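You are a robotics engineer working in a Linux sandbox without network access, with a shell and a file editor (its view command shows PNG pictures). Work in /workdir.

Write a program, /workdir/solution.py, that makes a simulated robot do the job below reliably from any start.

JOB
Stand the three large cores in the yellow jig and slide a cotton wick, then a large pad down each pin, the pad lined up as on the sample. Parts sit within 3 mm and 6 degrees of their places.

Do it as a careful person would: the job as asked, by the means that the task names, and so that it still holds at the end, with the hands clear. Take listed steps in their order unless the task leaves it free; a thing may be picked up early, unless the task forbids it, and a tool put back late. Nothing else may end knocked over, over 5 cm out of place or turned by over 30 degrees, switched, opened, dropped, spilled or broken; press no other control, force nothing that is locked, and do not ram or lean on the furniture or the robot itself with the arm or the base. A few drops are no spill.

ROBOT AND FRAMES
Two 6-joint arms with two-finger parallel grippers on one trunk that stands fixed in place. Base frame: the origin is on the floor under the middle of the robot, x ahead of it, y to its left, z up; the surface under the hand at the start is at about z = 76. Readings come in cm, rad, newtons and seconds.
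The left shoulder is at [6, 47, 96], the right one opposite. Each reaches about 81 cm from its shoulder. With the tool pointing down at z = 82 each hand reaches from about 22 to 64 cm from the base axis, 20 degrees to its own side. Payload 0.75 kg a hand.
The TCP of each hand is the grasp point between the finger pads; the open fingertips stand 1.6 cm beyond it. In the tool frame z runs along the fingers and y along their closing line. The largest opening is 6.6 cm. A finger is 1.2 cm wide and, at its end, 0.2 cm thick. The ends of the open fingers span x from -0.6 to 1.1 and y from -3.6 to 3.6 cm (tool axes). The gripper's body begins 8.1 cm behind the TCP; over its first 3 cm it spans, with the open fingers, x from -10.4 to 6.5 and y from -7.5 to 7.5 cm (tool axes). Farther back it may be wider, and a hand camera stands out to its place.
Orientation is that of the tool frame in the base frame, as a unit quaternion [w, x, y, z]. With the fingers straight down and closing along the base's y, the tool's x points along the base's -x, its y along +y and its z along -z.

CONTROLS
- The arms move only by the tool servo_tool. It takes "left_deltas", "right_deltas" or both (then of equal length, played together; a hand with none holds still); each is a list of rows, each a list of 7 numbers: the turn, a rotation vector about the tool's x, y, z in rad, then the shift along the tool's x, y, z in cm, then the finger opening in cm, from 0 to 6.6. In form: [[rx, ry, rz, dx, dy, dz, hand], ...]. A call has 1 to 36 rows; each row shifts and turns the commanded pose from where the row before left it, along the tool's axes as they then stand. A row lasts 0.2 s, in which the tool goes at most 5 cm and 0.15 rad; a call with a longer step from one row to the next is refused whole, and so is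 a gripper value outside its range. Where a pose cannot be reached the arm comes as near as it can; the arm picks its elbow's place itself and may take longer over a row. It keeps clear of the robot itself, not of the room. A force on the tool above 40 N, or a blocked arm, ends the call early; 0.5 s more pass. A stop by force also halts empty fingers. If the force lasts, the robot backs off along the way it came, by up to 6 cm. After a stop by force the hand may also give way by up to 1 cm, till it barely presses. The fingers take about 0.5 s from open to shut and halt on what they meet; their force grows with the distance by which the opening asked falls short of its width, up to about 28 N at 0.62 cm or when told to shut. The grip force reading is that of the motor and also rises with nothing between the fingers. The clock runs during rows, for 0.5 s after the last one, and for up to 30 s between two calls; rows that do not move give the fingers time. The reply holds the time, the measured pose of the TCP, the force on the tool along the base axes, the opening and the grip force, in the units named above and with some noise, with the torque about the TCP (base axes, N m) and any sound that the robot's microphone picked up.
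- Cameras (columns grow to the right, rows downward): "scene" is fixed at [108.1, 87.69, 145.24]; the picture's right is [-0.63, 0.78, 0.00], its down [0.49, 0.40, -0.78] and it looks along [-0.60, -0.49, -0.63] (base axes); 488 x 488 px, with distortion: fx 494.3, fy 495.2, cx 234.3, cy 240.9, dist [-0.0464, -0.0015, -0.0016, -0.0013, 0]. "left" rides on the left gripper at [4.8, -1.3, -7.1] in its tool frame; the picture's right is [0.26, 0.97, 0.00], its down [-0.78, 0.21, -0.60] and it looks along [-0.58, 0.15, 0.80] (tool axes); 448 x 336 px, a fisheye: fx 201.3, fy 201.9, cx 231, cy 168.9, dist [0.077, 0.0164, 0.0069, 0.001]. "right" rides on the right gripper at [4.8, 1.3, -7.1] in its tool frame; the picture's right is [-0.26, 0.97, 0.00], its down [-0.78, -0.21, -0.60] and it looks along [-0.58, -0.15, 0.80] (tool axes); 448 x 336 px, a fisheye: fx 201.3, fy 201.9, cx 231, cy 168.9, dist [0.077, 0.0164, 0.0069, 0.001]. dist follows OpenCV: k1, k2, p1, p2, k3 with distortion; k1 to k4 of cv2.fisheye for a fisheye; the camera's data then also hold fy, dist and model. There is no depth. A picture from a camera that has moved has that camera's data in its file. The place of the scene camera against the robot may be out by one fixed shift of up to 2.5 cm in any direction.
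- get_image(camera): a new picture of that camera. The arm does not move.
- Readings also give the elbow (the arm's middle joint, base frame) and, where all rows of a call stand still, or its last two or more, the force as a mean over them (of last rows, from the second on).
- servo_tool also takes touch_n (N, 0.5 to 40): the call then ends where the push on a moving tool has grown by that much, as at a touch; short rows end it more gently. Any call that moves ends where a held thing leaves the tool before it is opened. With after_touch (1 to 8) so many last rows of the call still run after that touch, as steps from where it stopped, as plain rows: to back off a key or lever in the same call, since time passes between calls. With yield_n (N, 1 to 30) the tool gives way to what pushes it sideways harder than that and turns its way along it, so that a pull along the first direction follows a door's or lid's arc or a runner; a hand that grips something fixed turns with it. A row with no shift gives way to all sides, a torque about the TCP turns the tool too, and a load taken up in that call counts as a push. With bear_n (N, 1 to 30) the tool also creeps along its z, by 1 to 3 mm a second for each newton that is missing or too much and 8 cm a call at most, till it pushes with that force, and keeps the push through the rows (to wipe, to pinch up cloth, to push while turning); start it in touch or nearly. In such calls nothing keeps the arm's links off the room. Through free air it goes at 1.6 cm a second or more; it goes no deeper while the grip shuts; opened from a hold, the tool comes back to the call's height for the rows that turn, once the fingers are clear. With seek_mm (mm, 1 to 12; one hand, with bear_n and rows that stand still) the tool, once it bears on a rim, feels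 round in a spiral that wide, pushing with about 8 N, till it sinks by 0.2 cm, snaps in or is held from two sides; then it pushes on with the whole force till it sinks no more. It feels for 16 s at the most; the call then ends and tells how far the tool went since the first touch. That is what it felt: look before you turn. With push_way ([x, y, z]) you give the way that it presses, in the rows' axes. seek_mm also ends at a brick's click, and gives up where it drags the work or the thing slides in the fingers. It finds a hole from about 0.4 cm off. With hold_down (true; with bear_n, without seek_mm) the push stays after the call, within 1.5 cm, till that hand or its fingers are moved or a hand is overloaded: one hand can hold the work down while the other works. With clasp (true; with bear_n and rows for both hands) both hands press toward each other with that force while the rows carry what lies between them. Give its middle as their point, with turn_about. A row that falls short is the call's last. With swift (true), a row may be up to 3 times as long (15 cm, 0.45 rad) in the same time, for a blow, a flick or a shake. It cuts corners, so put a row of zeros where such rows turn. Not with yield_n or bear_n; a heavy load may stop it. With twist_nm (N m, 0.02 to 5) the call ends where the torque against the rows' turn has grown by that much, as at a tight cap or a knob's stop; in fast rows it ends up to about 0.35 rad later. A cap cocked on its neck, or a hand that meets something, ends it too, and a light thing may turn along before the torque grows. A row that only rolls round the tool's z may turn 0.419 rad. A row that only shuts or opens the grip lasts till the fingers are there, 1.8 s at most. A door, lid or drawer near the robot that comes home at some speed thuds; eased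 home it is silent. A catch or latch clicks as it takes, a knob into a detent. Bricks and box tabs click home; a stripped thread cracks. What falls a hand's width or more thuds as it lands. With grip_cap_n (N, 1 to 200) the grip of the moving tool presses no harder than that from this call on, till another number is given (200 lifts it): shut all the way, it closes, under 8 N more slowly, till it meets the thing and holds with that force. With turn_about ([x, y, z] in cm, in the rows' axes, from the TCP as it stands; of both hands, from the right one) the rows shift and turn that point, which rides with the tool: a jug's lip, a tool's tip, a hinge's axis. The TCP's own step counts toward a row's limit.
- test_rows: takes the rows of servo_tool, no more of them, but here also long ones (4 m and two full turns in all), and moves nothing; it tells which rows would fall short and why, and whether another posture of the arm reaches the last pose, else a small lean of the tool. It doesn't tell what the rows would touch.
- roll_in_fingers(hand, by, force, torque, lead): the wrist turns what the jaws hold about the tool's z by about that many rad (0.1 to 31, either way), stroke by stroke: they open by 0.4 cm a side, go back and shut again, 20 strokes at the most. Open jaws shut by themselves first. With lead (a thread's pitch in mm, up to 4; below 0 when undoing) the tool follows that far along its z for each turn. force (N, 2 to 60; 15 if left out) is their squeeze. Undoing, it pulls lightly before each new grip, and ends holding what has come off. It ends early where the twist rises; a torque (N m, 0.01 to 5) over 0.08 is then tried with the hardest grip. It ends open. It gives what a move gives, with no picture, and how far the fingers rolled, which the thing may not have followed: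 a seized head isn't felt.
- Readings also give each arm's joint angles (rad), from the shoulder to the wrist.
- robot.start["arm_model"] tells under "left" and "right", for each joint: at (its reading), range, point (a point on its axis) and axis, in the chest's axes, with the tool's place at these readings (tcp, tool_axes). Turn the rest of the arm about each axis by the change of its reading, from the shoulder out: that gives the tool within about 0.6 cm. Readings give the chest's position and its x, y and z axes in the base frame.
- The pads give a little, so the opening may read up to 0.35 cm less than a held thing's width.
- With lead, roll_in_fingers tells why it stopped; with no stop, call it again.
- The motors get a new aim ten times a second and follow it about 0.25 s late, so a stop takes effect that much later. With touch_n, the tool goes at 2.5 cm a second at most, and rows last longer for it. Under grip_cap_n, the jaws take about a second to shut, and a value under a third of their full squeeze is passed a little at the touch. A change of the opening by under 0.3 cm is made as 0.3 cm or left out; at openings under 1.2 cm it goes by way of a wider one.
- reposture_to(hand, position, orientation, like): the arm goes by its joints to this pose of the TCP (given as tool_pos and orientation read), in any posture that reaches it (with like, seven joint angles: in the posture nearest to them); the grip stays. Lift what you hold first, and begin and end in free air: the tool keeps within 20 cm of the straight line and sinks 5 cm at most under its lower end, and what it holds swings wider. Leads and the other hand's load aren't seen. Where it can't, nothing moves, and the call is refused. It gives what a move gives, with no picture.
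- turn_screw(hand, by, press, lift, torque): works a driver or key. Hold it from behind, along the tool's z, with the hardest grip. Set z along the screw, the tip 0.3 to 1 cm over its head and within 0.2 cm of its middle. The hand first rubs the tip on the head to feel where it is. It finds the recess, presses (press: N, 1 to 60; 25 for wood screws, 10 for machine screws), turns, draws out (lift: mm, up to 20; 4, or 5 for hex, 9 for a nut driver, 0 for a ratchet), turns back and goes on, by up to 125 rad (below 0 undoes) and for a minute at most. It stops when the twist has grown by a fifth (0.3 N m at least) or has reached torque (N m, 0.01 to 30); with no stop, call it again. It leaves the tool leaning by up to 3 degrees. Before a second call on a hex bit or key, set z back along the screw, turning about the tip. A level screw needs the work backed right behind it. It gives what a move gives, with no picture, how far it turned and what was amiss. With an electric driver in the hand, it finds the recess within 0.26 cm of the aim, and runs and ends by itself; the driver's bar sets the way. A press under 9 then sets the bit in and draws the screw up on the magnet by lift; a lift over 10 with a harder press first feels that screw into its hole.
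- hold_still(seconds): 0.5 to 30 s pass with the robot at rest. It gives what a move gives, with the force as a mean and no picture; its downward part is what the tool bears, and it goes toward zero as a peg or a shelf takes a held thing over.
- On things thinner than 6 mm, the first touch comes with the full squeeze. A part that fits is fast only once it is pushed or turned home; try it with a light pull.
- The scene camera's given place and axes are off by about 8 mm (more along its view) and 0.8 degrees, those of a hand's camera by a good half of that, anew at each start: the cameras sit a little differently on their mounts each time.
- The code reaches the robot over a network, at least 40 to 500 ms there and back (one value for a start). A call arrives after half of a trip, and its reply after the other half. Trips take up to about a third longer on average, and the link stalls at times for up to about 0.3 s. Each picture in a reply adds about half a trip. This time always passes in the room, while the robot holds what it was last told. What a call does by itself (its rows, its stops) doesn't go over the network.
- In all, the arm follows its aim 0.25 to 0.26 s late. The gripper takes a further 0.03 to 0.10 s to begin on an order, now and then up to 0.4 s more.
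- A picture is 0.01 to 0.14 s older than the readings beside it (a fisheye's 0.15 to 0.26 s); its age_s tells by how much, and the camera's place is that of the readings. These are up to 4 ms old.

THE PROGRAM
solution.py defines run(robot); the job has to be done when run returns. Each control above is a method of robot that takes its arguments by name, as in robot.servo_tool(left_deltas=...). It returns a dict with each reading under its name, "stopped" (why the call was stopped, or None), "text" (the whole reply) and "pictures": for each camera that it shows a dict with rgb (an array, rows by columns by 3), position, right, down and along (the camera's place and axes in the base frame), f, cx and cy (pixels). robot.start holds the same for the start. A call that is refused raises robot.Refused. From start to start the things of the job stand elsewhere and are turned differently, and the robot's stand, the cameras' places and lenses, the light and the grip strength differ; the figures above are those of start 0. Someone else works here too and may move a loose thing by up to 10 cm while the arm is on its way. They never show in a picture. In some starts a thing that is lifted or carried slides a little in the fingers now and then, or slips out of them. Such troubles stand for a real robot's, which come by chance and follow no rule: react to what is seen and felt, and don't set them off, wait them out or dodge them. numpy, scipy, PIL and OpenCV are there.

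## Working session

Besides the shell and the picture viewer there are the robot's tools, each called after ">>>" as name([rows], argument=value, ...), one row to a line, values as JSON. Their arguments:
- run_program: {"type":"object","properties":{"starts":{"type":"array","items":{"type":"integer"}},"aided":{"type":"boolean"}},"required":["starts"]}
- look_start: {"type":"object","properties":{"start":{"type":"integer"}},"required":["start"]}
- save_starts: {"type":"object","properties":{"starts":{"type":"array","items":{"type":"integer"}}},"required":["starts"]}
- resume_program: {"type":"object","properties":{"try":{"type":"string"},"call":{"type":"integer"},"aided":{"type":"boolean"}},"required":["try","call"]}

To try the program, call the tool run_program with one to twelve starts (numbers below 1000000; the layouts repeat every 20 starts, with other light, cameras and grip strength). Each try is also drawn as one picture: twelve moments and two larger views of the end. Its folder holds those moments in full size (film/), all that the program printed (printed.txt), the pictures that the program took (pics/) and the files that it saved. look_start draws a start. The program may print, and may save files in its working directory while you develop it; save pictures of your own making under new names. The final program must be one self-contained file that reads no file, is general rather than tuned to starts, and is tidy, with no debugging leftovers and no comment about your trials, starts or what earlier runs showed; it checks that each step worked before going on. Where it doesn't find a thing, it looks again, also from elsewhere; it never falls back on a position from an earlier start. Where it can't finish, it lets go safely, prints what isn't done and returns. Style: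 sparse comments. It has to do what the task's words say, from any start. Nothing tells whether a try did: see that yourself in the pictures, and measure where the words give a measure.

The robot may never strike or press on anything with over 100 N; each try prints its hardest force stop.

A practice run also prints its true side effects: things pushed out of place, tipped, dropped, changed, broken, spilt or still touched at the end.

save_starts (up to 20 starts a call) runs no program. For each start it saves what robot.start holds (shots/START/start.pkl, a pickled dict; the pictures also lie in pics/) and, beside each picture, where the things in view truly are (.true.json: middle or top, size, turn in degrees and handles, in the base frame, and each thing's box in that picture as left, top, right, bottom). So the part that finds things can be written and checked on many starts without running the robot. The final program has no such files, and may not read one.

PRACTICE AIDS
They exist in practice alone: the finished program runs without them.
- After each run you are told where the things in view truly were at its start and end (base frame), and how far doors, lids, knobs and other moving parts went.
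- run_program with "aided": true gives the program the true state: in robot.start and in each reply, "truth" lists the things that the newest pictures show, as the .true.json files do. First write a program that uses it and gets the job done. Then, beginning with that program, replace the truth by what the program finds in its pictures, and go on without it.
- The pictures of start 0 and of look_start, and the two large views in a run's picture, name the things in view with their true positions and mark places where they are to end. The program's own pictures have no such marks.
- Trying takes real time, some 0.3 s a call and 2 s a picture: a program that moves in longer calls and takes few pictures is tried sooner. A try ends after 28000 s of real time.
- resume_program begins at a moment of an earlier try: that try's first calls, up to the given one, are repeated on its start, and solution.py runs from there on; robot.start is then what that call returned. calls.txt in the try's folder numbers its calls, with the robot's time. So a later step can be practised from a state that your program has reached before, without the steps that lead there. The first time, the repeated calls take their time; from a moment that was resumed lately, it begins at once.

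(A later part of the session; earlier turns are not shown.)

```bash
cd /workdir; wc -l src/*.py; cat src/f_job.py
```

```text
  164 src/a_geom.py
  316 src/b_vision.py
  253 src/c_hand.py
  133 src/d_plan.py
  230 src/e_bench.py
  438 src/f_job.py
 1534 total

# ---------------------------------------------------------------- the job

SCREENS = [FIXTURES[1], box(SAMPLE + 5 * Z, (1.2, 2.2, 3.5))]
SEATS = [pose((0, y, CORE.seat)) @ turn(Z, 90 * DEG) for y in POCKETS]
PEGS = [pose(RACK + (0, y, 1.8)) for y in (-3.6, 0, 3.6)]
PINCH = pose((0.3, 0, 1))
ROLL = spread(0, 0, 0, 0, 0, 0.1)  # An oval part may roll as the fingers shut on it.
SEATED = spread(0.12, 0.12, 0.25, 0.03, 0.03, 0.12)
MAX_STEPS, MAX_SETBACKS = 50, 8


def misfit(T, goal):
    """How far a part is from its goal: sideways and upward in cm, in tilt and turn in degrees."""
    d = inv(goal) @ T
    swing = np.arctan2(d[1, 0], d[0, 0]) / DEG
    return norm(d[:2, 3]), (T - goal)[2, 3], np.arccos(min(abs(d[2, 2]), 1)) / DEG, abs((swing + 90) % 180 - 90)


def is_home(kind, T, goal, slack=1.0):
    return np.all(np.less(misfit(T, goal), slack * np.array([0.35, 0.3, 6, 91 if kind is WICK else 3.5])))


def is_entered(kind, T, goal):
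    """Whether a part is in its pocket or on its pin, home or not."""
    return np.all(np.less(misfit(T, goal), (0.7, kind.stroke, 20, 91)))


def perches(kind, goal):
    """Where a part may have come to rest: at its goal, turned about its pin, or on top of the wick."""
    if kind is not PAD:
        return [goal]
    return [pose(up * Z) @ goal @ turn(Z, yaw * DEG) for up in (0, 2.9) for yaw in (0, 30, -30, 60, -60, 90)]


class Job(Bench):
    def __init__(self, robot):
        super().__init__(robot)
        self.parts, self.stacks = [Part(WICK, peg) for peg in PEGS], [[] for _ in POCKETS]
        self.move, self.gripped, self.glimpses = None, None, []

    def goal(self, index, kind):
        return SEATS[index] if kind is CORE else self.stacks[index][0].T @ pose(kind.seat * Z)

    def waiting(self, kind):
        """The stacks that need a part of this kind next."""
        return [index for index, stack in enumerate(self.stacks) if len(stack) == ORDER.index(kind)]

    def loose(self, kind):
        return [part for part in self.parts if part.kind is kind and not part.placed]

    def missing(self, kind):
        return len(POCKETS) - sum(part.kind is kind for part in self.parts)

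    # ------------------------------------------------------------ seeing

    def screened(self, view, part=None):
        """A view without what the other parts and the fixtures hide."""
        boxes = self.part_boxes(part) + (SCREENS if part else SCREENS[1:])
        return view.behind(boxes + view.screens)

    def locate(self, part, views, T, covariance, method=search):
        fit = method([(self.screened(view, part), part.kind.outline) for view in views], T, covariance)
        log('  locate', part.kind.name, [v.n for v in views], 'sup %.2f n %d' % (fit.support, fit.count), 'moved', delta(T, fit.T), 'true', against(part.kind, fit.T, views[-1]))  #D
        note(what='fit', kind=part.kind.name, views=[v.n for v in views], Ts=[v.T for v in views], T=fit.T, prior=T, screens=[self.screened(v, part).screens for v in views])  #D
        return fit

    def look_closely(self, hand, point):
        """Pictures of a point from two sides."""
        hand.opening = WIDE
        views = [self.look(hand, point, 14, steep=(30, 45), headings=side * np.arange(15, 90, 15)) for side in (-1, 1)]
        return [view for view in views if view]

    def confirm(self, hand, part, views, places, covariance):
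        """Finds a part at one of the places where it may be, looking again from elsewhere if need be."""
        for again in (False, True):
            views = self.look_closely(hand, places[0][:3, 3]) if again else views
            fits = []
            for place in places if views else []:
                fits.append(self.locate(part, views, place, covariance))
                if fits[-1].support > 0.7:
                    break
            best = max(fits, key=lambda fit: fit.support, default=None)
            if best and best.support > 0.57:
                part.T = best.T
                return
        self.lose(part, "is not where it was put")

    def survey(self, views):
        """Checks the parts on the table against these pictures and adds those that are missing."""
        for part in self.loose(CORE) + self.loose(PAD):
            near = best_views(views, part.T[:3, 3])
            if near and part.T[2, 3] < 3:
                fit = self.locate(part, near, part.T, on_table(part.T, 0.3, 0.1), Fit)
                part.T = fit.T
                if fit.support < 0.6:
                    self.parts.remove(part)
        for peg in PEGS:
            wick, near = Part(WICK, peg), best_views(views, peg[:3, 3])
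            if near and self.missing(WICK) and np.all(distance(peg[None, :3, 3], self.part_boxes()) > 0.5):
                if self.locate(wick, near, peg, on_table(peg, 0.1, 0.01), Fit).support > 0.55:
                    self.parts.append(wick)
        screens = [b for part in self.parts if part.placed for b in part.boxes()] + SCREENS
        for kind in (CORE, PAD, WICK):
            if self.missing(kind):
                found = find_parts(kind, [view.behind(screens) for view in views],
                                   FIXTURES[1:] + self.part_boxes(), self.missing(kind))
                log(kind.name, [(round(m, 2), T[:2, 3].round(1), against(kind, T, views[0])) for m, T in found])  #D
                self.parts += [Part(kind, T) for _, T in found]

    def hunt(self, place):
        """Looks for missing parts round a place, then all over the table, then more closely."""
        for span, spots in ((20, place[:2] + grid((-4, 4), (-5, 5))), (27, grid((-11, 8), (-22, -5, 12, 28))),
                            (16, grid((-15, -5, 7), range(-26, 35, 12)))):
            if not any(self.missing(kind) for kind in ORDER):
                return
            views = []
            for hand in sorted(self.hands, key=Bench.is_parked):
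                hand.opening = WIDE
                views += [self.look(hand, (x, y, 0), span, steep=(60, 75, 88))
                          for x, y in spots if (y < 0) == (hand.side > 0)]
            if any(views):
                self.survey([view for view in views if view])

    def is_holding(self, hand):
        return hand.width > self.move.grip.width / 2 and hand.pinch > FIRM

    def track(self, hand):
        """Takes a picture, and follows how the held part sits in the fingers, where it may slide."""
        view, kind = hand.picture(), self.held.kind
        if not self.is_holding(hand):
            raise Trouble(f"the {kind.name} has left the fingers")
        ratio = min(hand.width / self.move.grip.width, 1) if kind is PAD else 1
        glimpse = (view.at(hand.mount), squashed(kind.outline, self.in_hand[1, :3], ratio))
        T, doubt = self.gripped
        if self.glimpses:
            fit = Fit([glimpse], self.in_hand, free_in(PINCH, T, [0.04] * 3, [0.02] * 3), (2, 2))
        else:
            fit = search([glimpse], T, doubt)
        log('  track', view.n, 'sup %.2f n %d' % (fit.support, fit.count), hand.width, hand.pinch)  #D
        if fit.support < 0.72:
            loose = free_in(PINCH, self.in_hand, 0.35, 0.04, 0.35, 0.02, 0.12, 0.02) + ROLL
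            slid = search([glimpse], self.in_hand, loose)
            log('    slid', 'sup %.2f n %d' % (slid.support, slid.count), delta(self.in_hand, slid.T))  #D
            if slid.support > max(0.62, fit.support + 0.2):
                T, doubt = self.gripped = self.in_hand, loose
                fit, self.in_hand, self.glimpses = slid, slid.T, []
        if fit.support > 0.5:
            self.glimpses = self.glimpses[-2:] + [glimpse]
            self.in_hand = Fit(self.glimpses, T, doubt, (2, 2), start=fit.T).T
        log('    in hand', self.in_hand[:3, 3].round(2), delta(T, self.in_hand), against(self.held.kind, hand.tool @ self.in_hand, view))  #D
        note(what='fit', kind=self.held.kind.name, views=[view.n], Ts=[view.T], T=hand.tool @ self.in_hand, prior=T, screens=[[]], ratio=ratio)  #D
        return view.behind(Part(kind, hand.tool @ self.in_hand).boxes(0.1))

    # ------------------------------------------------------------ taking and laying down

    def lose(self, part, why):
        self.parts.remove(part)
        raise Trouble(f"a {part.kind.name} {why}")

    def approach(self, hand, part, grip, hold):
        """Brings the open fingers round a part, looking at it on the way."""
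        start, views = part.T, []
        doubt = on_table(start, *((0.25, 0.1) if part.kind is WICK else (0.5, 0.12)))
        hand.opening = grip.opening
        self.travel(hand, hand.joints(start @ hold @ pose(-7 * Z)))
        for back in (3, 0):
            views.append(hand.picture())
            fit = self.locate(part, views, start, doubt)
            if fit.support < 0.55:
                self.lose(part, "is not where it was")
            part.T = fit.T
            if misfit(part.T, start)[0] > 0.6 and self.pick_ease(hand, part, (part.T @ hold)[None], grip) < 0:
                raise Trouble(f"a {part.kind.name} has to be taken another way")
            hand.glide(part.T @ hold @ pose(-back * Z), 0.6 + 0.2 * back)
        hand.settle(part.T @ hold, 0.12)
        part.T = self.locate(part, views + [hand.picture()], part.T, doubt / 4, Fit).T

    def clasp(self, hand, part, grip, squeeze=0.25):
        """Shuts the fingers on a part; the foam pad is only squeezed by a share of its width."""
        T = inv(hand.tool) @ part.T
        width = grip.width * (1 - squeeze) if part.kind is PAD else grip.width - 0.1
        hand.grip(width if part.kind is PAD else 0, grip_cap_n=part.kind.force)
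        log('  grip', hand.width, hand.pinch, hand.force)  #D
        if not width - 0.4 < hand.width < grip.width + 0.3:
            raise Trouble(f"a {part.kind.name} was missed by the fingers")
        self.held, self.in_hand, self.glimpses = part, pose(-T[1, 3] * Y) @ T, []
        self.gripped = self.in_hand, free_in(PINCH, self.in_hand, 0.07, 0.03, 0.07, 0.015, 0.025, 0.015) + ROLL

    def tool_for(self, T, height=0.0):
        return pose(height * Z) @ T @ inv(self.in_hand)

    def release(self, hand, places, covariance):
        """Lets go, draws back, and looks how the part has come to rest."""
        part, self.held = self.held, None
        part.T = places[0]
        hand.grip(self.move.grip.opening)
        hand.withdraw(-4 * hand.tool[:3, 2])
        self.confirm(hand, part, [hand.picture()], places, covariance)

    def lay_down(self, hand, place):
        self.travel(hand, hand.joints(self.tool_for(place, 2.5)))
        self.track(hand)
        hand.glide(self.tool_for(place, 0.7))
        with contextlib.suppress(Trouble):
            hand.glide(self.tool_for(place, -0.1), 0.3, learn=False)
        self.release(hand, [place], on_table(place, 0.4, 0.12))

    # ------------------------------------------------------------ fitting

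    def facing(self, hand, goal):
        """Of the like ways for the held part to sit at a goal, the one that suits the arm best."""
        kind = self.held.kind
        ways = goal @ kind.same
        ease = self.place_ease(hand, self.held, ways @ inv(self.in_hand), self.move.grip, kind.stroke)
        if ease.max() < 0:
            raise Trouble(f"the {kind.name} cannot be fitted as it is held")
        return ways[ease.argmax()]

    def vantage(self, hand, view, over, side, outline, T):
        """A tool pose to one side of another, from where the hand and its load hide little of a thing."""
        across = over[:3, 1]
        ahead, aside = grid((0, 2.5, 4, -3), (0, 1, 2, 3)).T
        tools = pose(np.outer(ahead, np.cross(Z, across)) * np.sign(np.cross(Z, across) @ over[:3, 2])
                     + np.outer(side * aside, across)) @ over
        q = hand.joints(tools)
        able = (leeway(q) > 0.03) & (np.abs(q - q[0]).max(1) < 0.7)
        able &= gaps(tools, self.body(hand), self.obstacles(hand)).min(1) > 0.7
        merit = 0.12 * aside - 0.04 * np.abs(ahead)
        for k, tool in enumerate(tools):
            there = view.at(tool @ hand.mount).behind(Part(self.held.kind, tool @ self.in_hand).boxes(0.1))
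            merit[k] += there.sees(apply(T, outline((inv(T) @ there.T)[:3, 3])[:, :3])).mean()
        log('  vantage', ahead[np.where(able, merit, -1).argmax()], aside[np.where(able, merit, -1).argmax()], np.where(able, merit, -1).max().round(2))  #D
        return tools[np.where(able, merit, -1).argmax()]

    def sight(self, hand, view, goal, core):
        """Looks at a pocket or a pin from both sides, and gives the goal as this hand sees it."""
        kind, views = self.held.kind, []
        thing = (core_outline, core.T) if core else (station_outline, np.eye(4))
        for side in (-1, 1):
            tool = self.vantage(hand, view, self.tool_for(goal, kind.stroke + 1.2), side, *thing)
            self.travel(hand, hand.joints(tool))
            views.append(self.track(hand))
        if core is None:
            fit = Fit([(self.screened(view), station_outline) for view in views], np.eye(4),
                      free_in(goal, np.eye(4), [0.15] * 3, [0.006] * 3), (4, 3, 2, 2))
            log('  station', 'sup %.2f n %d' % (fit.support, fit.count), delta(goal, fit.T @ goal))  #D
            return fit.T @ goal
        fit = self.locate(core, views, core.T, spread([0.15] * 3, [0.015] * 3))
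        if fit.support < 0.5:
            return goal
        goal, core.T = fit.T @ inv(core.T) @ goal, fit.T
        return goal

    def height_over(self, hand, goal):
        return (hand.tool @ self.in_hand - goal)[2, 3]

    def enter(self, hand, goal, core):
        """Gets the held part into its pocket or over its pin; gives the goal as last seen."""
        view = self.track(hand)
        kind, gap = self.held.kind, 0.4
        goal = nominal = self.facing(hand, goal)
        foot = pose(-kind.foot * np.sign(goal[2, 2]) * Z)
        for shift in (0, 0, 0.12, -0.12, 0.2, -0.2):
            goal = self.sight(hand, view, goal if core else nominal, core)
            # The line of sight is the least certain direction, so later tries feel along it.
            aim = pose(shift * unit((goal - hand.tool @ hand.mount)[:3, 3] * (1, 1, 0))) @ goal
            hand.glide(self.tool_for(goal, kind.stroke + gap + 0.3), 0.7)
            for _ in range(2):
                before = self.in_hand
                over = pose(-gap * hand.sinking()[1]) @ self.tool_for(aim, kind.stroke)
                hand.settle(over, 0.07 if kind is WICK else 0.1, self.in_hand @ foot, tries=8)
                self.track(hand)
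                if norm((before @ foot - self.in_hand @ foot)[:3, 3]) < 0.08:
                    break
            log('  over', delta(goal @ foot, hand.tool @ self.in_hand @ foot) - np.r_[kind.stroke * Z, 0, 0, 0])  #D
            hand.dip(self.tool_for(aim, kind.stroke - 1.1), gap + 0.2)
            if kind is PAD:
                self.track(hand)
            log('  dipped', delta(goal @ foot, hand.tool @ self.in_hand @ foot) - np.r_[kind.stroke * Z, 0, 0, 0], hand.force)  #D
            if self.height_over(hand, goal) < kind.stroke - 0.55:
                return goal
            hand.glide(pose(1.5 * Z) @ hand.tool, 0.5, learn=False)
        raise Trouble(f"the {kind.name} does not go in")

    def slide_home(self, hand, goal):
        """Lowers the held part to its seat in stages, easing it where it catches."""
        if self.held.kind is PAD:
            hand.grip(self.move.grip.width - 0.25)  # A squeezed pad's bore is too narrow for the wick.
        heights = [h for h in (2.4, 1.2) if h < self.height_over(hand, goal) - 0.4] + [-0.15]
        nudges = [0.15 * X, -0.15 * X, 0.15 * Y, -0.15 * Y]
        while heights:
            with contextlib.suppress(Trouble):
                hand.glide(self.tool_for(goal, heights[0]), 0.35, learn=False)
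            log('  down', heights[0], delta(goal, hand.tool @ self.in_hand), hand.force, hand.width, hand.pinch)  #D
            if self.height_over(hand, goal) < heights[0] + 0.55:
                heights.pop(0)
            elif not nudges:
                return
            else:
                with contextlib.suppress(Trouble):
                    hand.glide(pose(nudges.pop()) @ self.tool_for(goal, heights[0] + 0.3), 0.3, learn=False)

    def fit(self, hand, part, index):
        """Carries the held part to a stack and slides it down."""
        core = None if part.kind is CORE else self.stacks[index][0]
        goal = self.enter(hand, self.goal(index, part.kind), core)
        if part.kind is PAD:
            hand.settle(self.tool_for(goal, 3.3), 0.15, self.in_hand, tries=3)
        self.slide_home(hand, goal)

    def adjust(self, hand, part, index):
        """Turns and presses home a part that is in its pocket or on its pin already."""
        ways = self.goal(index, part.kind) @ part.kind.same
        goal = ways[(ways[:, :3, :3] * part.T[:3, :3]).sum((1, 2)).argmax()]
        height = max(self.height_over(hand, goal), 0) + 0.15
        with contextlib.suppress(Trouble):
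            hand.glide(self.tool_for(goal, height), 0.35, learn=False)
            hand.settle(self.tool_for(goal, height), 0.1, self.in_hand, tries=3)
        self.slide_home(hand, goal)

    def move_one(self, kind):
        """Fits one more part of a kind, puts one right, or lays one down where it can be taken better."""
        indices, parts = self.waiting(kind), self.loose(kind)
        goals = [self.goal(index, kind) for index in indices]
        amiss = [(part, k) for part in parts for k, goal in enumerate(goals) if is_entered(kind, part.T, goal)]
        self.move = self.plan_adjustment(*amiss[0]) if amiss else self.plan(parts, goals)
        hand, part, grip, hold, k, stopover = self.move
        log('MOVE', kind.name, hand.name, part.T[:2, 3].round(1), grip.width, describe(hold), goals[k][1, 3].round(1) if stopover is None else stopover[:2, 3].round(0), 'ADJUST' * bool(amiss))  #D
        self.approach(hand, part, grip, hold)
        if amiss:
            self.clasp(hand, part, grip, squeeze=0.14)
            self.adjust(hand, part, indices[k])
        else:
            self.clasp(hand, part, grip)
            hand.glide(pose(3.5 * Z) @ hand.tool, 0.5)
            if stopover is not None:
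                return self.lay_down(hand, stopover)
            self.fit(hand, part, indices[k])
        goal = self.goal(indices[k], kind)
        places = perches(kind, goal)
        if kind is CORE and (hand.tool @ self.in_hand)[:3, 0] @ goal[:3, 0] < 0:
            places = [goal @ FLIP_Z[1]]
        self.release(hand, places, SEATED)
        log('  misfit', np.round(misfit(part.T, goal), 2))  #D
        if not is_home(kind, part.T, goal):
            raise Trouble(f"a {kind.name} does not sit right yet")
        self.stacks[indices[k]].append(part)
        part.placed, self.setbacks = True, 0

    # ------------------------------------------------------------ the course of the work

    def free_hand(self):
        """Lays down what is still held after a step has gone wrong, and draws the hand back."""
        hand, part, grip = self.move.hand, self.held, self.move.grip
        if part is not None and self.is_holding(hand):
            hand.withdraw(np.clip(12.5 - (hand.tool @ self.in_hand)[2, 3], 1, 6) * Z)
            places = self.free_places(part)
            ease = self.place_ease(hand, part, places @ inv(self.in_hand), grip, 2)
            self.lay_down(hand, places[(ease - 0.01 * norm(places[:, :3, 3] - hand.tool[:3, 3], axis=1)).argmax()])
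        elif hand.opening < grip.opening or part is not None:
            if part is not None:
                self.parts.remove(part)
            self.held = None
            hand.grip(grip.opening)
            hand.withdraw(-4 * hand.tool[:3, 2])

    def inspect(self):
        """Looks over the finished stacks; a pad that is amiss is taken off the list of those done."""
        for index, stack in enumerate(self.stacks):
            hand, pad = self.hands[int(POCKETS[index] < 0)], stack.pop()
            pad.placed, goal = False, self.goal(index, PAD)
            views = self.look_closely(hand, goal[:3, 3]) or self.look_closely(self.hands[hand.side < 0], goal[:3, 3])
            self.confirm(hand, pad, views, perches(PAD, goal), SEATED)
            log('  INSPECT', np.round(misfit(pad.T, goal), 2))  #D
            if not is_home(PAD, pad.T, goal, slack=1.3):
                raise Trouble("a pad has shifted on its pin")
            stack.append(pad)
            pad.placed = True

    def begin(self):
        self.survey([view for hand in self.hands for view in self.get_bearings(hand)])

    def work(self):
        """Goes on until every stack is seen to be right; tells whether it got there."""
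        self.begin()
        for _ in range(MAX_STEPS):
            try:
                if self.move:
                    self.free_hand()
                self.hunt(self.move.hand.tool[:3, 3] if self.move else RACK)
                checkpoint(self)  #D
                if all(len(stack) == len(ORDER) for stack in self.stacks):
                    self.inspect()
                    return True
                kind = next(kind for kind in ORDER if self.waiting(kind))
                if not self.loose(kind):
                    raise Trouble(f"a {kind.name} cannot be found")
                self.move_one(kind)
            except Trouble as trouble:
                print(f"Setback: {trouble}.")
                log('TROUBLE', trouble)  #D
                self.setbacks += 1
                if self.setbacks > MAX_SETBACKS:
                    break
        return False

    def stand_down(self):
        """Lets go of whatever is held, as low as it can be brought, and parks both hands."""
        if self.held is not None:
            with contextlib.suppress(Trouble):
                self.free_hand()
        if self.held is not None:
            hand, self.held = self.move.hand, None
            aim = hand.drive.aim
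            hand.send([pose(-hand.tool[2, 3] * Z) @ aim], touch_n=12)
            hand.grip(self.move.grip.opening)
        for hand in sorted(self.hands, key=Bench.is_parked):
            with contextlib.suppress(Trouble):
                if self.route(hand, PARKED) is None:
                    hand.withdraw(-6 * hand.tool[:3, 2])
                self.travel(hand, PARKED)


def run(robot):
    job, done = Job(robot), False
    try:
        done = job.work()
    except (Trouble, np.linalg.LinAlgError) as trouble:
        print(f"Stopping: {trouble}.")
    job.stand_down()
    if done:
        print("Done: each of the three cores stands in the jig with its wick and its pad.")
        return
    print("The job is not finished.")
    for number, stack in enumerate(job.stacks, 1):
        if len(stack) < len(ORDER):
            print(f"Pocket {number} from the right lacks its " + ", ".join(k.name for k in ORDER[len(stack):]) + ".")
```

```bash
cd /workdir; cat src/c_hand.py src/d_plan.py
```

```text
# ---------------------------------------------------------------- hands

WIDE = 6.6
FIRM = 0.7  # The least grip force, in N, that shows something between resting fingers.
SHOULDER = np.eye(6)[1]
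MOUNTS = {-1: step((4.8, -1.27, -7.1, -0.5435, -0.419, 1.2635)),
          1: step((4.8, 1.27, -7.1, -0.448, -0.583, 1.76))}
# Joint offsets, then where the base stands, then how the fingers sit on the wrist.
ARM_PRIOR = spread([0.035] * 6, [3] * 3, 0.012, 0.012, 0.07, [0.1] * 3, [0.006] * 3)
VIEW_NOISE = spread([0.04] * 3, [0.0018] * 3)
FIXTURES = [box((0, 0, -50.15), (200, 200, 50)), box((0, 0, 1.5), (1.9, 9.8, 1.5)),
            box((0, 0, 0), (2.2, 11.4, 0.6)), box(RACK, (1.3, 6.4, 0.8)), box(RACK, (0.2, 3.8, 2.4)),
            box(SAMPLE, (1.7, 2.4, 10.2)), box(SAMPLE, (1.7, 4.4, 0.6))]
CLUTTER = [box((18, 25.5, 0), (11.5, 10, 2.2)), box((25, 60, 0), (20, 21, 5)),
           box((36, 0, 0), (18, 40, 9))]


class Drive:
    """Learns how far the aim has to lead each joint: its sag, its friction, and the aim's own error."""

    PIVOT = pose((35, 0, 95))
    JITTER = spread([0.05] * 3, [0.002] * 3)

    def __init__(self, side, q):
        self.side, self.aim = side, forward(side, q)
        self.band = np.array([0, -14, -4, 0, -2, 0, 1.6, 13, 6, 3, 3, 3.6]) / 1000
        self.covariance = spread([0.25] * 3, [0.005] * 3, np.array([0.5, 4, 2, 2, 2, 1, 0.5, 3, 2, 1, 1, 1]) / 1000)

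    def lose_aim(self, q):
        self.aim = forward(self.side, q + 0.5 * self.terms(q, 0) @ self.band)
        self.covariance[:6], self.covariance[:, :6] = 0, 0
        self.covariance[:6, :6] = spread([0.4] * 3, [0.008] * 3)

    def terms(self, q, way):
        reach = UPPER * np.sin(q[1] + BEND) + FORE * np.sin(q[1] + q[2]) + 6 * np.sin(q[1] + q[2] + q[4])
        load = np.diag([1, np.clip(reach / 38 - 0.38, 0.4, 1.3), 1, 1, 1, 1])
        return np.hstack([load, load * way])

    def aim_for(self, q, way):
        return forward(self.side, q + self.terms(q, way) @ self.band)

    def learn(self, wanted, got, way, distance):
        def shifted(x):
            return self.PIVOT @ step(x) @ inv(self.PIVOT) @ self.aim

        J = linearise(lambda x: backward(self.side, shifted(x)), np.zeros(6))[1]
        own = linearise(lambda x: backward(self.side, self.aim @ step(x)), np.zeros(6))[1]
        moved = way != 0
        H = np.hstack([-J, self.terms(wanted, way)])[moved]
        noise = (own @ self.JITTER @ own.T + spread([0.0012] * 6))[moved][:, moved]
        P = self.covariance + (0.02 + min(distance, 1)) * spread(
            [0.02] * 3, [0.0005] * 3, np.array([0.4, 3, 2, 2, 2, 1, 0.2, 1.5, 1, 0.5, 0.5, 0.5]) / 1000)
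        gain = P @ H.T @ inv(H @ P @ H.T + noise)
        change = gain @ np.clip(wanted - got, -0.03, 0.03)[moved]
        self.aim, self.band, self.covariance = shifted(change[:6]), self.band + change[6:], P - gain @ H @ P


class Hand:
    """One arm with its gripper and camera: calibration, and moves that allow for joint friction."""

    def __init__(self, robot, name):
        self.robot, self.name, self.side = robot, name, 1 if name == "right" else -1
        self.mount, self.base = MOUNTS[self.side], pose((-48, 0, -76))
        self.x, self.covariance, self.sightings = np.zeros(18), ARM_PRIOR, []
        self.opening = WIDE
        self.read(robot.start)
        self.drive = Drive(self.side, self.q)

    def read(self, reply):
        """Takes in a reply; the tool's position refines the coarse joint readings."""
        name = self.name
        coarse = np.delete(np.array(reply[name + "_joint angles"], float), 2)
        miss, J = linearise(lambda q: forward(self.side, q)[:, :3, 3] - reply[name + "_tool_pos"], coarse)
        self.q = coarse - J.T @ np.linalg.solve(J @ J.T + 100 * np.eye(3), miss)
        self.width, self.pinch = reply[name + "_gripper_width"], reply[name + "_finger_force"]
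        self.force = np.array(reply[name + "_force"], float)  #D

    def tool_at(self, q, x=None):
        x = self.x if x is None else x
        return step(x[..., 6:12]) @ self.base @ forward(self.side, q + x[..., :6]) @ step(x[..., 12:])

    @property
    def tool(self):
        return self.tool_at(self.q)

    def joints(self, T):
        x = self.x
        return backward(self.side, inv(step(x[6:12]) @ self.base) @ T @ inv(step(x[12:]))) - x[:6]

    def platform(self):
        return box((0, 0, 80), (18, 60, 12), step(self.x[6:12]) @ self.base)

    def send(self, aims, **limits):
        """Runs the aim through these poses, a row each; tells why if the robot stopped early."""
        rows, drive = [], self.drive
        for aim in aims:
            d = unstep(inv(drive.aim) @ aim)
            parts = int(max(norm(d[:3]) / 4.8, norm(d[3:]) / 0.145)) + 1
            path = between(drive.aim, aim, np.linspace(0, 1, parts + 1))
            rows += [[*np.roll(row, 3).round(7).tolist(), self.opening]
                     for row in unstep(inv(path[:-1]) @ path[1:])]
            drive.aim = aim
        for first in range(0, len(rows), 36):
            try:
                reply = self.robot.servo_tool(**{self.name + "_deltas": rows[first:first + 36]}, **limits)
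                self.read(reply)
            except self.robot.Refused as refusal:
                reply = {"stopped": f"refused: {refusal}"}
            if reply["stopped"]:
                drive.lose_aim(self.q)
                return reply["stopped"]
        return None

    def follow(self, path, learn=True, resumes=3):
        """Leads the joints through a list of postures, then slackens them so that they stay."""
        aims, way, before, start = [], np.zeros(6), self.q, self.q
        for q in path:
            moves = np.abs(q - before) > (3e-4, 3e-4, 5e-4, 1e-3, 1e-3, 2e-3)
            way, before = np.where(moves, np.sign(q - before), way), np.where(moves, q, before)
            aims.append(self.drive.aim_for(q, way))
        stopped = self.send(aims + [aims[-1]] * 2 + [self.drive.aim_for(path[-1], 0)])
        if stopped and "left the tool" in stopped and resumes:
            # Foam that yields in the fingers can be reported as lost while it is still there.
            self.grip(self.opening)
            if self.pinch > FIRM:
                return self.follow(path[norm(path - self.q, axis=1).argmin():], learn, resumes - 1)
        if stopped:
            raise Trouble(f"the {self.name} arm {stopped}")
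        if learn:
            self.drive.learn(path[-1], self.q, way, np.abs(path[-1] - start).max())

    def sweep(self, *postures):
        """Goes through postures in joint space, easing in and out."""
        knots = np.array([self.q, *postures])
        dense = np.vstack([np.linspace(a, b, 20, endpoint=False) for a, b in zip(knots, knots[1:])]
                          + [knots[-1]])
        T = forward(self.side, dense)
        d = unstep(inv(T[:-1]) @ T[1:])
        time = np.r_[0, np.cumsum(np.max([norm(d[:, :3], axis=1) / 3.6, norm(d[:, 3:], axis=1) / 0.12,
                                          np.abs(np.diff(dense, axis=0)).max(1) / 0.13], 0) + 1e-6)]
        count = int(time[-1]) + 4
        speed = np.minimum(1, np.minimum(np.arange(count) + 1, count - np.arange(count) - 0.5) / 3)
        at = np.cumsum(speed) / speed.sum() * time[-1]
        self.follow(np.column_stack([np.interp(at, time, joint) for joint in dense.T]))

    def straight(self, T, pace=0.6):
        """The postures on a straight way to a pose, about so many cm apart, or None."""
        d = unstep(inv(self.tool) @ T)
        count = int(max(norm(d[:3]) / pace, norm(d[3:]) / 0.06)) + 1
        path = self.joints(between(self.tool, T, np.arange(1, count + 1) / count))
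        if leeway(path).min() > -0.1 and np.abs(np.diff(np.vstack([self.q, path]), axis=0)).max() < 0.4:
            return path
        return None

    def glide(self, T, pace=0.6, learn=True):
        path = self.straight(T, pace)
        if path is None:
            raise Trouble(f"the {self.name} arm cannot go straight to its aim")
        self.follow(path, learn)

    def withdraw(self, shift):
        """Shifts the hand as far along a vector as the arm can follow."""
        for share in (1, 0.75, 0.5, 0.25):
            path = self.straight(pose(share * shift) @ self.tool, 0.7)
            if path is not None:
                return self.follow(path)

    def sinking(self):
        """The shoulder's turn, and the tool's shift, for each cm that the shoulder alone lowers it."""
        shift = linearise(lambda q: self.tool_at(q)[:, :3, 3], self.q)[1][:, 1]
        return SHOULDER / -shift[2], shift / -shift[2]

    def dip(self, T, lead):
        """Goes a short way down, for the first cm by the shoulder alone, which strays least."""
        start = self.q + np.outer(np.arange(1, 4) / 3 * lead, self.sinking()[0])
        rest = self.joints(between(self.tool_at(start[-1]), T, np.arange(1, 4) / 3))
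        self.follow(np.vstack([start, start[-1:], rest]), learn=False)

    def settle(self, T, within=0.1, point=np.eye(4), tries=6):
        """Brings a point of the tool to where T puts it, with as few joints as will do."""
        goal, weight = T @ point, np.array([1, 1, 0.4, 3, 3, 3])

        def misses(q):
            here = self.tool_at(q) @ point
            return weight * np.hstack([here[:, :3, 3] - goal[:3, 3], unstep(inv(goal) @ here)[:, 3:]])

        for _ in range(tries):
            r, J = linearise(misses, self.q)
            log('  settle', r.round(2))  #D
            if not within < norm(r) < 2:
                return norm(r) <= within
            options = []
            for used in itertools.product((0, 1), repeat=6):
                A = J * used
                d = -np.linalg.solve(A.T @ A + 4 * np.eye(6), A.T @ r)
                options.append((norm(r + A @ d) ** 2 + 4 * d @ d + 0.0007 * sum(used), list(d)))
            d = np.array(min(options)[1])
            count = int(np.abs(d).max() / 0.012) + 1
            self.follow(self.q + d * np.arange(1, count + 1)[:, None] / count)
        return norm(misses(self.q[None])) < within

    def grip(self, opening, **limits):
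        self.opening = opening
        self.send([self.drive.aim] * 3, **limits)

    def picture(self):
        picture = self.robot.get_image(camera=self.name)["pictures"][self.name]
        view = View(picture, self.tool @ self.mount)
        view.q, view.width, view.whole = self.q, self.width, view.free
        self.mask_fingers(view)
        return view

    def mask_fingers(self, view):
        view.T, view.free = self.tool_at(view.q) @ self.mount, view.whole
        for s in (-1, 1):
            view.hide(apply(self.tool_at(view.q), finger_hull(s, view.width)))

    def find_fingers(self, views):
        """Works out how the camera sits from where it sees the fingers at several openings."""
        pairs = [(view.at(MOUNTS[self.side]), finger_outline(view.width)) for view in views]
        for (view, _), original in zip(pairs, views):
            view.free = original.whole
        fit = search(pairs, np.eye(4), spread([0.4] * 3, [0.008] * 3))
        self.mount = inv(fit.T) @ MOUNTS[self.side]
        return fit

    def calibrate(self, view, rough=False):
        """Improves the arm's model from where the jig and the rack show in a picture."""
        view.T = self.tool_at(view.q) @ self.mount
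        J = linearise(lambda x: unstep(view.T @ inv(self.tool_at(view.q, x) @ self.mount)), self.x)[1]
        doubt = J @ self.covariance @ J.T + VIEW_NOISE
        pairs = [(view, station_outline)]
        fit = search(pairs, np.eye(4), doubt) if rough else Fit(pairs, np.eye(4), doubt, (3, 2, 2))
        if fit.count < 50 or fit.support < 0.55:
            return None
        rows = np.linalg.qr(fit.rows, mode="r")[:6]
        rows = inv(np.linalg.cholesky(0.5 * np.eye(6) + rows[:, :6] @ VIEW_NOISE @ rows[:, :6].T)) @ rows
        self.sightings.append((view.q, inv(fit.T) @ view.T, rows))
        q, seen, rows = (np.array(column) for column in zip(*self.sightings))

        def misses(x):
            d = unstep(seen @ inv(self.tool_at(q, x[:, None]) @ self.mount))
            return (np.einsum("nij,knj->kni", rows[..., :6], d) + rows[..., 6]).reshape(len(x), -1)

        for _ in range(4):
            r, J = linearise(misses, self.x)
            w = np.repeat(1 / (1 + (r.reshape(-1, 6) ** 2).sum(1) / 40), 6)
            self.covariance = inv(J.T @ (J * w[:, None]) + inv(ARM_PRIOR))
            self.x = self.x - self.covariance @ (J.T @ (w * r) + inv(ARM_PRIOR) @ self.x)
        view.T = self.tool_at(view.q) @ self.mount
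        return fit


# ---------------------------------------------------------------- parts

FLIP_Z, FLIP_X = turn(Z, np.array([0, np.pi])), turn(X, np.array([0, np.pi]))


def leaning(frame, depth, angles):
    """Tool poses that close along a frame's x and lean from its z, with the camera below or above."""
    tools = frame @ turn(X, -np.array(angles) * DEG) @ pose(R=np.column_stack([Y, X, -Z]))
    return (tools[:, None] @ FLIP_Z @ pose((-0.3, 0, -depth))).reshape(-1, 4, 4)


class Grip:
    """Ways to hold a part across one width, in sets of a given merit."""

    def __init__(self, width, *sets):
        self.width, self.opening = width, width + 1.3
        self.holds = np.vstack([holds for _, holds in sets])
        self.merit = np.hstack([np.full(len(holds), merit) for merit, holds in sets])


class Kind:
    """A sort of part, with its z along the pin or the bore.

    Only the first grip is for fitting it; the others shift it out of a tight spot. Its origin
    lies `seat` above the table or the core's flange when it is home, and `foot` above its own
    lower end, which has to pass the pocket's mouth or the pin's tip at the height `mouth`.
    """

    def __init__(self, name, outline, blocks, same, grips, rests, force, seat, foot, mouth):
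        self.name, self.outline, self.blocks, self.same = name, outline, blocks, same.reshape(-1, 4, 4)
        self.grips, self.rests, self.force = grips, np.array(rests), force
        self.seat, self.foot, self.stroke = seat, foot, mouth + foot - seat
        self.spheres = np.vstack([grid(*(np.linspace(c - h, c + h, int(h * 1.5) + 2)
                                         for c, h in zip(*block)), [0]) for block in blocks])


CORE = Kind("core", core_outline, same=FLIP_Z, force=25, seat=5.25, foot=4.7, mouth=2.95,
            blocks=[((0, 0, -2.3), (1.95, 0.9, 2.3)), ((0, 0, -0.2), (2.2, 1.2, 0.2)),
                    ((0, 0, 2.3), (0.2, 0.2, 2.3))],
            grips=[Grip(4.4, (1, leaning(pose(-0.2 * Z), 0.9, range(30, 141, 5)))),
                   Grip(3.8, (0.7, leaning(pose(-3.2 * Z), 1.0, range(50, 141, 10))))],
            rests=[pose(1.25 * Z) @ turn(X, 85 * DEG) @ flip for flip in FLIP_Z])
WICK = Kind("wick", wick_outline, force=10, seat=1.8, foot=1.2, mouth=PIN_TIP,
            same=turn(Z, np.arange(0, 360, 20) * DEG)[:, None] @ FLIP_X,
            blocks=[((0, 0, 0), (0.4, 0.4, 1.2))],
            grips=[Grip(0.8, (1, leaning(pose(0.4 * Z), 1.1, (25, 32))[::2]),
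                        (0.5, leaning(pose((0, 0.05, 0.2)), 1.45, (55, 62, 70))))],
            rests=[pose(0.4 * Z) @ turn(X, 90 * DEG), pose(1.2 * Z)])
PAD = Kind("pad", pad_outline, force=12, seat=1.72, foot=1.7, mouth=PIN_TIP,
           same=FLIP_Z[:, None] @ FLIP_X, blocks=[((0, 0, 0), (2.2, 1.25, 1.7))],
           grips=[Grip(4.4, (1, leaning(pose(0.1 * Z), 0.9, range(25, 91, 5)))),
                  Grip(3.4, (0.7, leaning(turn(X, 90 * DEG) @ turn(Z, 90 * DEG), 0.9, range(0, 51, 10))))],
           rests=[pose(1.25 * Z) @ turn(X, 90 * DEG), pose(1.7 * Z)])
ORDER = (CORE, WICK, PAD)


class Part:
    def __init__(self, kind, T):
        self.kind, self.T, self.placed = kind, T, False

    def boxes(self, grow=0.0):
        return [box(centre, np.add(half, grow), self.T) for centre, half in self.kind.blocks]


def on_table(T, shift, swing):
    """The covariance of a part that is free to slide and turn on the table."""
    return free_in(pose(T[:3, 3]), T, shift, shift, 0.1, 0.035, 0.035, swing)


def colour_mask(view, kind):
    """Where a picture has the part's colours: black and amber for a core, white for the others."""
    low, high = view.rgb.min(2), view.rgb.max(2)
    table = np.median(high[view.free & (view.rgb[..., 1] > 1.4 * view.rgb[..., 0] + 8)])
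    if kind is CORE:
        return (high < 0.55 * table) | (view.planes[..., YELLOW] > 0.12 * high + 6)
    return (low > 0.75 * high) & (high > 0.8 * table)


def find_parts(kind, views, taken, wanted):
    """Up to so many loose parts of a kind on the table, away from the boxes that are taken."""
    size, cell = (5 if kind is WICK else 11), 0.25
    share, seen = 0, 0
    for view in views:
        mask = colour_mask(view, kind).astype(np.float32)
        flat, free, points = plan_view(view, mask, 1.3 * kind.rests[0][2, 3], (1, 6), (21.5, 39), cell)
        eye = view.T[:3, 3] - points
        weight = free * (eye[..., 2] / norm(eye, axis=-1)) ** 3 / norm(eye, axis=-1) ** 2
        share, seen = share + flat * weight, seen + weight
    bare = distance(points.reshape(-1, 3), taken).reshape(share.shape) > 0.3
    share = bare * share / (seen + 1e-5)
    blob = cv2.blur(share, (size, size)) - cv2.blur(share, (3 * size, 3 * size))
    found = []
    for _ in range(16):
        at = np.unravel_index(blob.argmax(), blob.shape)
        if blob[at] < 0.15 or sum(merit > 0.85 for merit, _ in found) >= wanted:
            break
        log('   spot', points[at][:2], round(blob[at], 2))  #D
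        blob[norm(points - points[at], axis=-1) < 0.28 * size] = 0
        fits, found = found + identify(kind, views, points[at] * (1, 1, 0)), []
        for merit, T in sorted(fits, key=lambda fit: -fit[0]):
            if merit > (0.72 if kind is PAD else 0.66) and all(norm(T[:3, 3] - other[:3, 3]) > 0.25 * size for _, other in found):
                found.append((merit, T))
    return found[:wanted]


def best_views(views, spot):
    """The few pictures that show a place best."""
    around = spot * (1, 1, 0) + grid((-2, 0, 2), (-2, 0, 2), [max(spot[2], 1.5)])
    views = [view for view in views if view.free[view.pixel(view.project(around))].mean() > 0.7]
    return sorted(views, key=lambda view: norm(view.T[:3, 3] - spot) ** 2 / view.T[2, 3])[:3]


def identify(kind, views, spot):
    """Tries a part in each way it can rest near a spot; gives how well each does, and its pose."""
    views = best_views(views, spot)
    if not views:
        return []
    shifts = np.arange(-5, 5.1) * (0.15 if kind is WICK else 0.3)
    shifts = pose(spot + grid(shifts, shifts, [0])[np.roll(np.arange(121), -60)])
    middle = pose((0, 0, 2.4 if kind is CORE else 0))
    results = []
    for rest, odds in zip(kind.rests, (0, 0.12)):
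        tried = []
        for yaw in np.arange(0, 360 if kind is CORE else 180, 12) * DEG:
            poses = shifts @ turn(Z, yaw) @ pose((rest @ middle)[:3, 3] * (1, 1, 0)) @ rest
            merit = sum(view.match(kind.outline((inv(poses[0]) @ view.T)[:3, 3])[::2], poses) for view in views)
            tried.append((merit.max() / len(views), poses[merit.argmax()]))
        merit, T = max(tried, key=lambda entry: entry[0])
        if merit > 0.25:
            fit = Fit([(view, kind.outline) for view in views], T, on_table(T, 0.4, 0.15), (4, 3, 3, 2, 2))
            results.append((fit.support - odds, fit.T))
    return results
```

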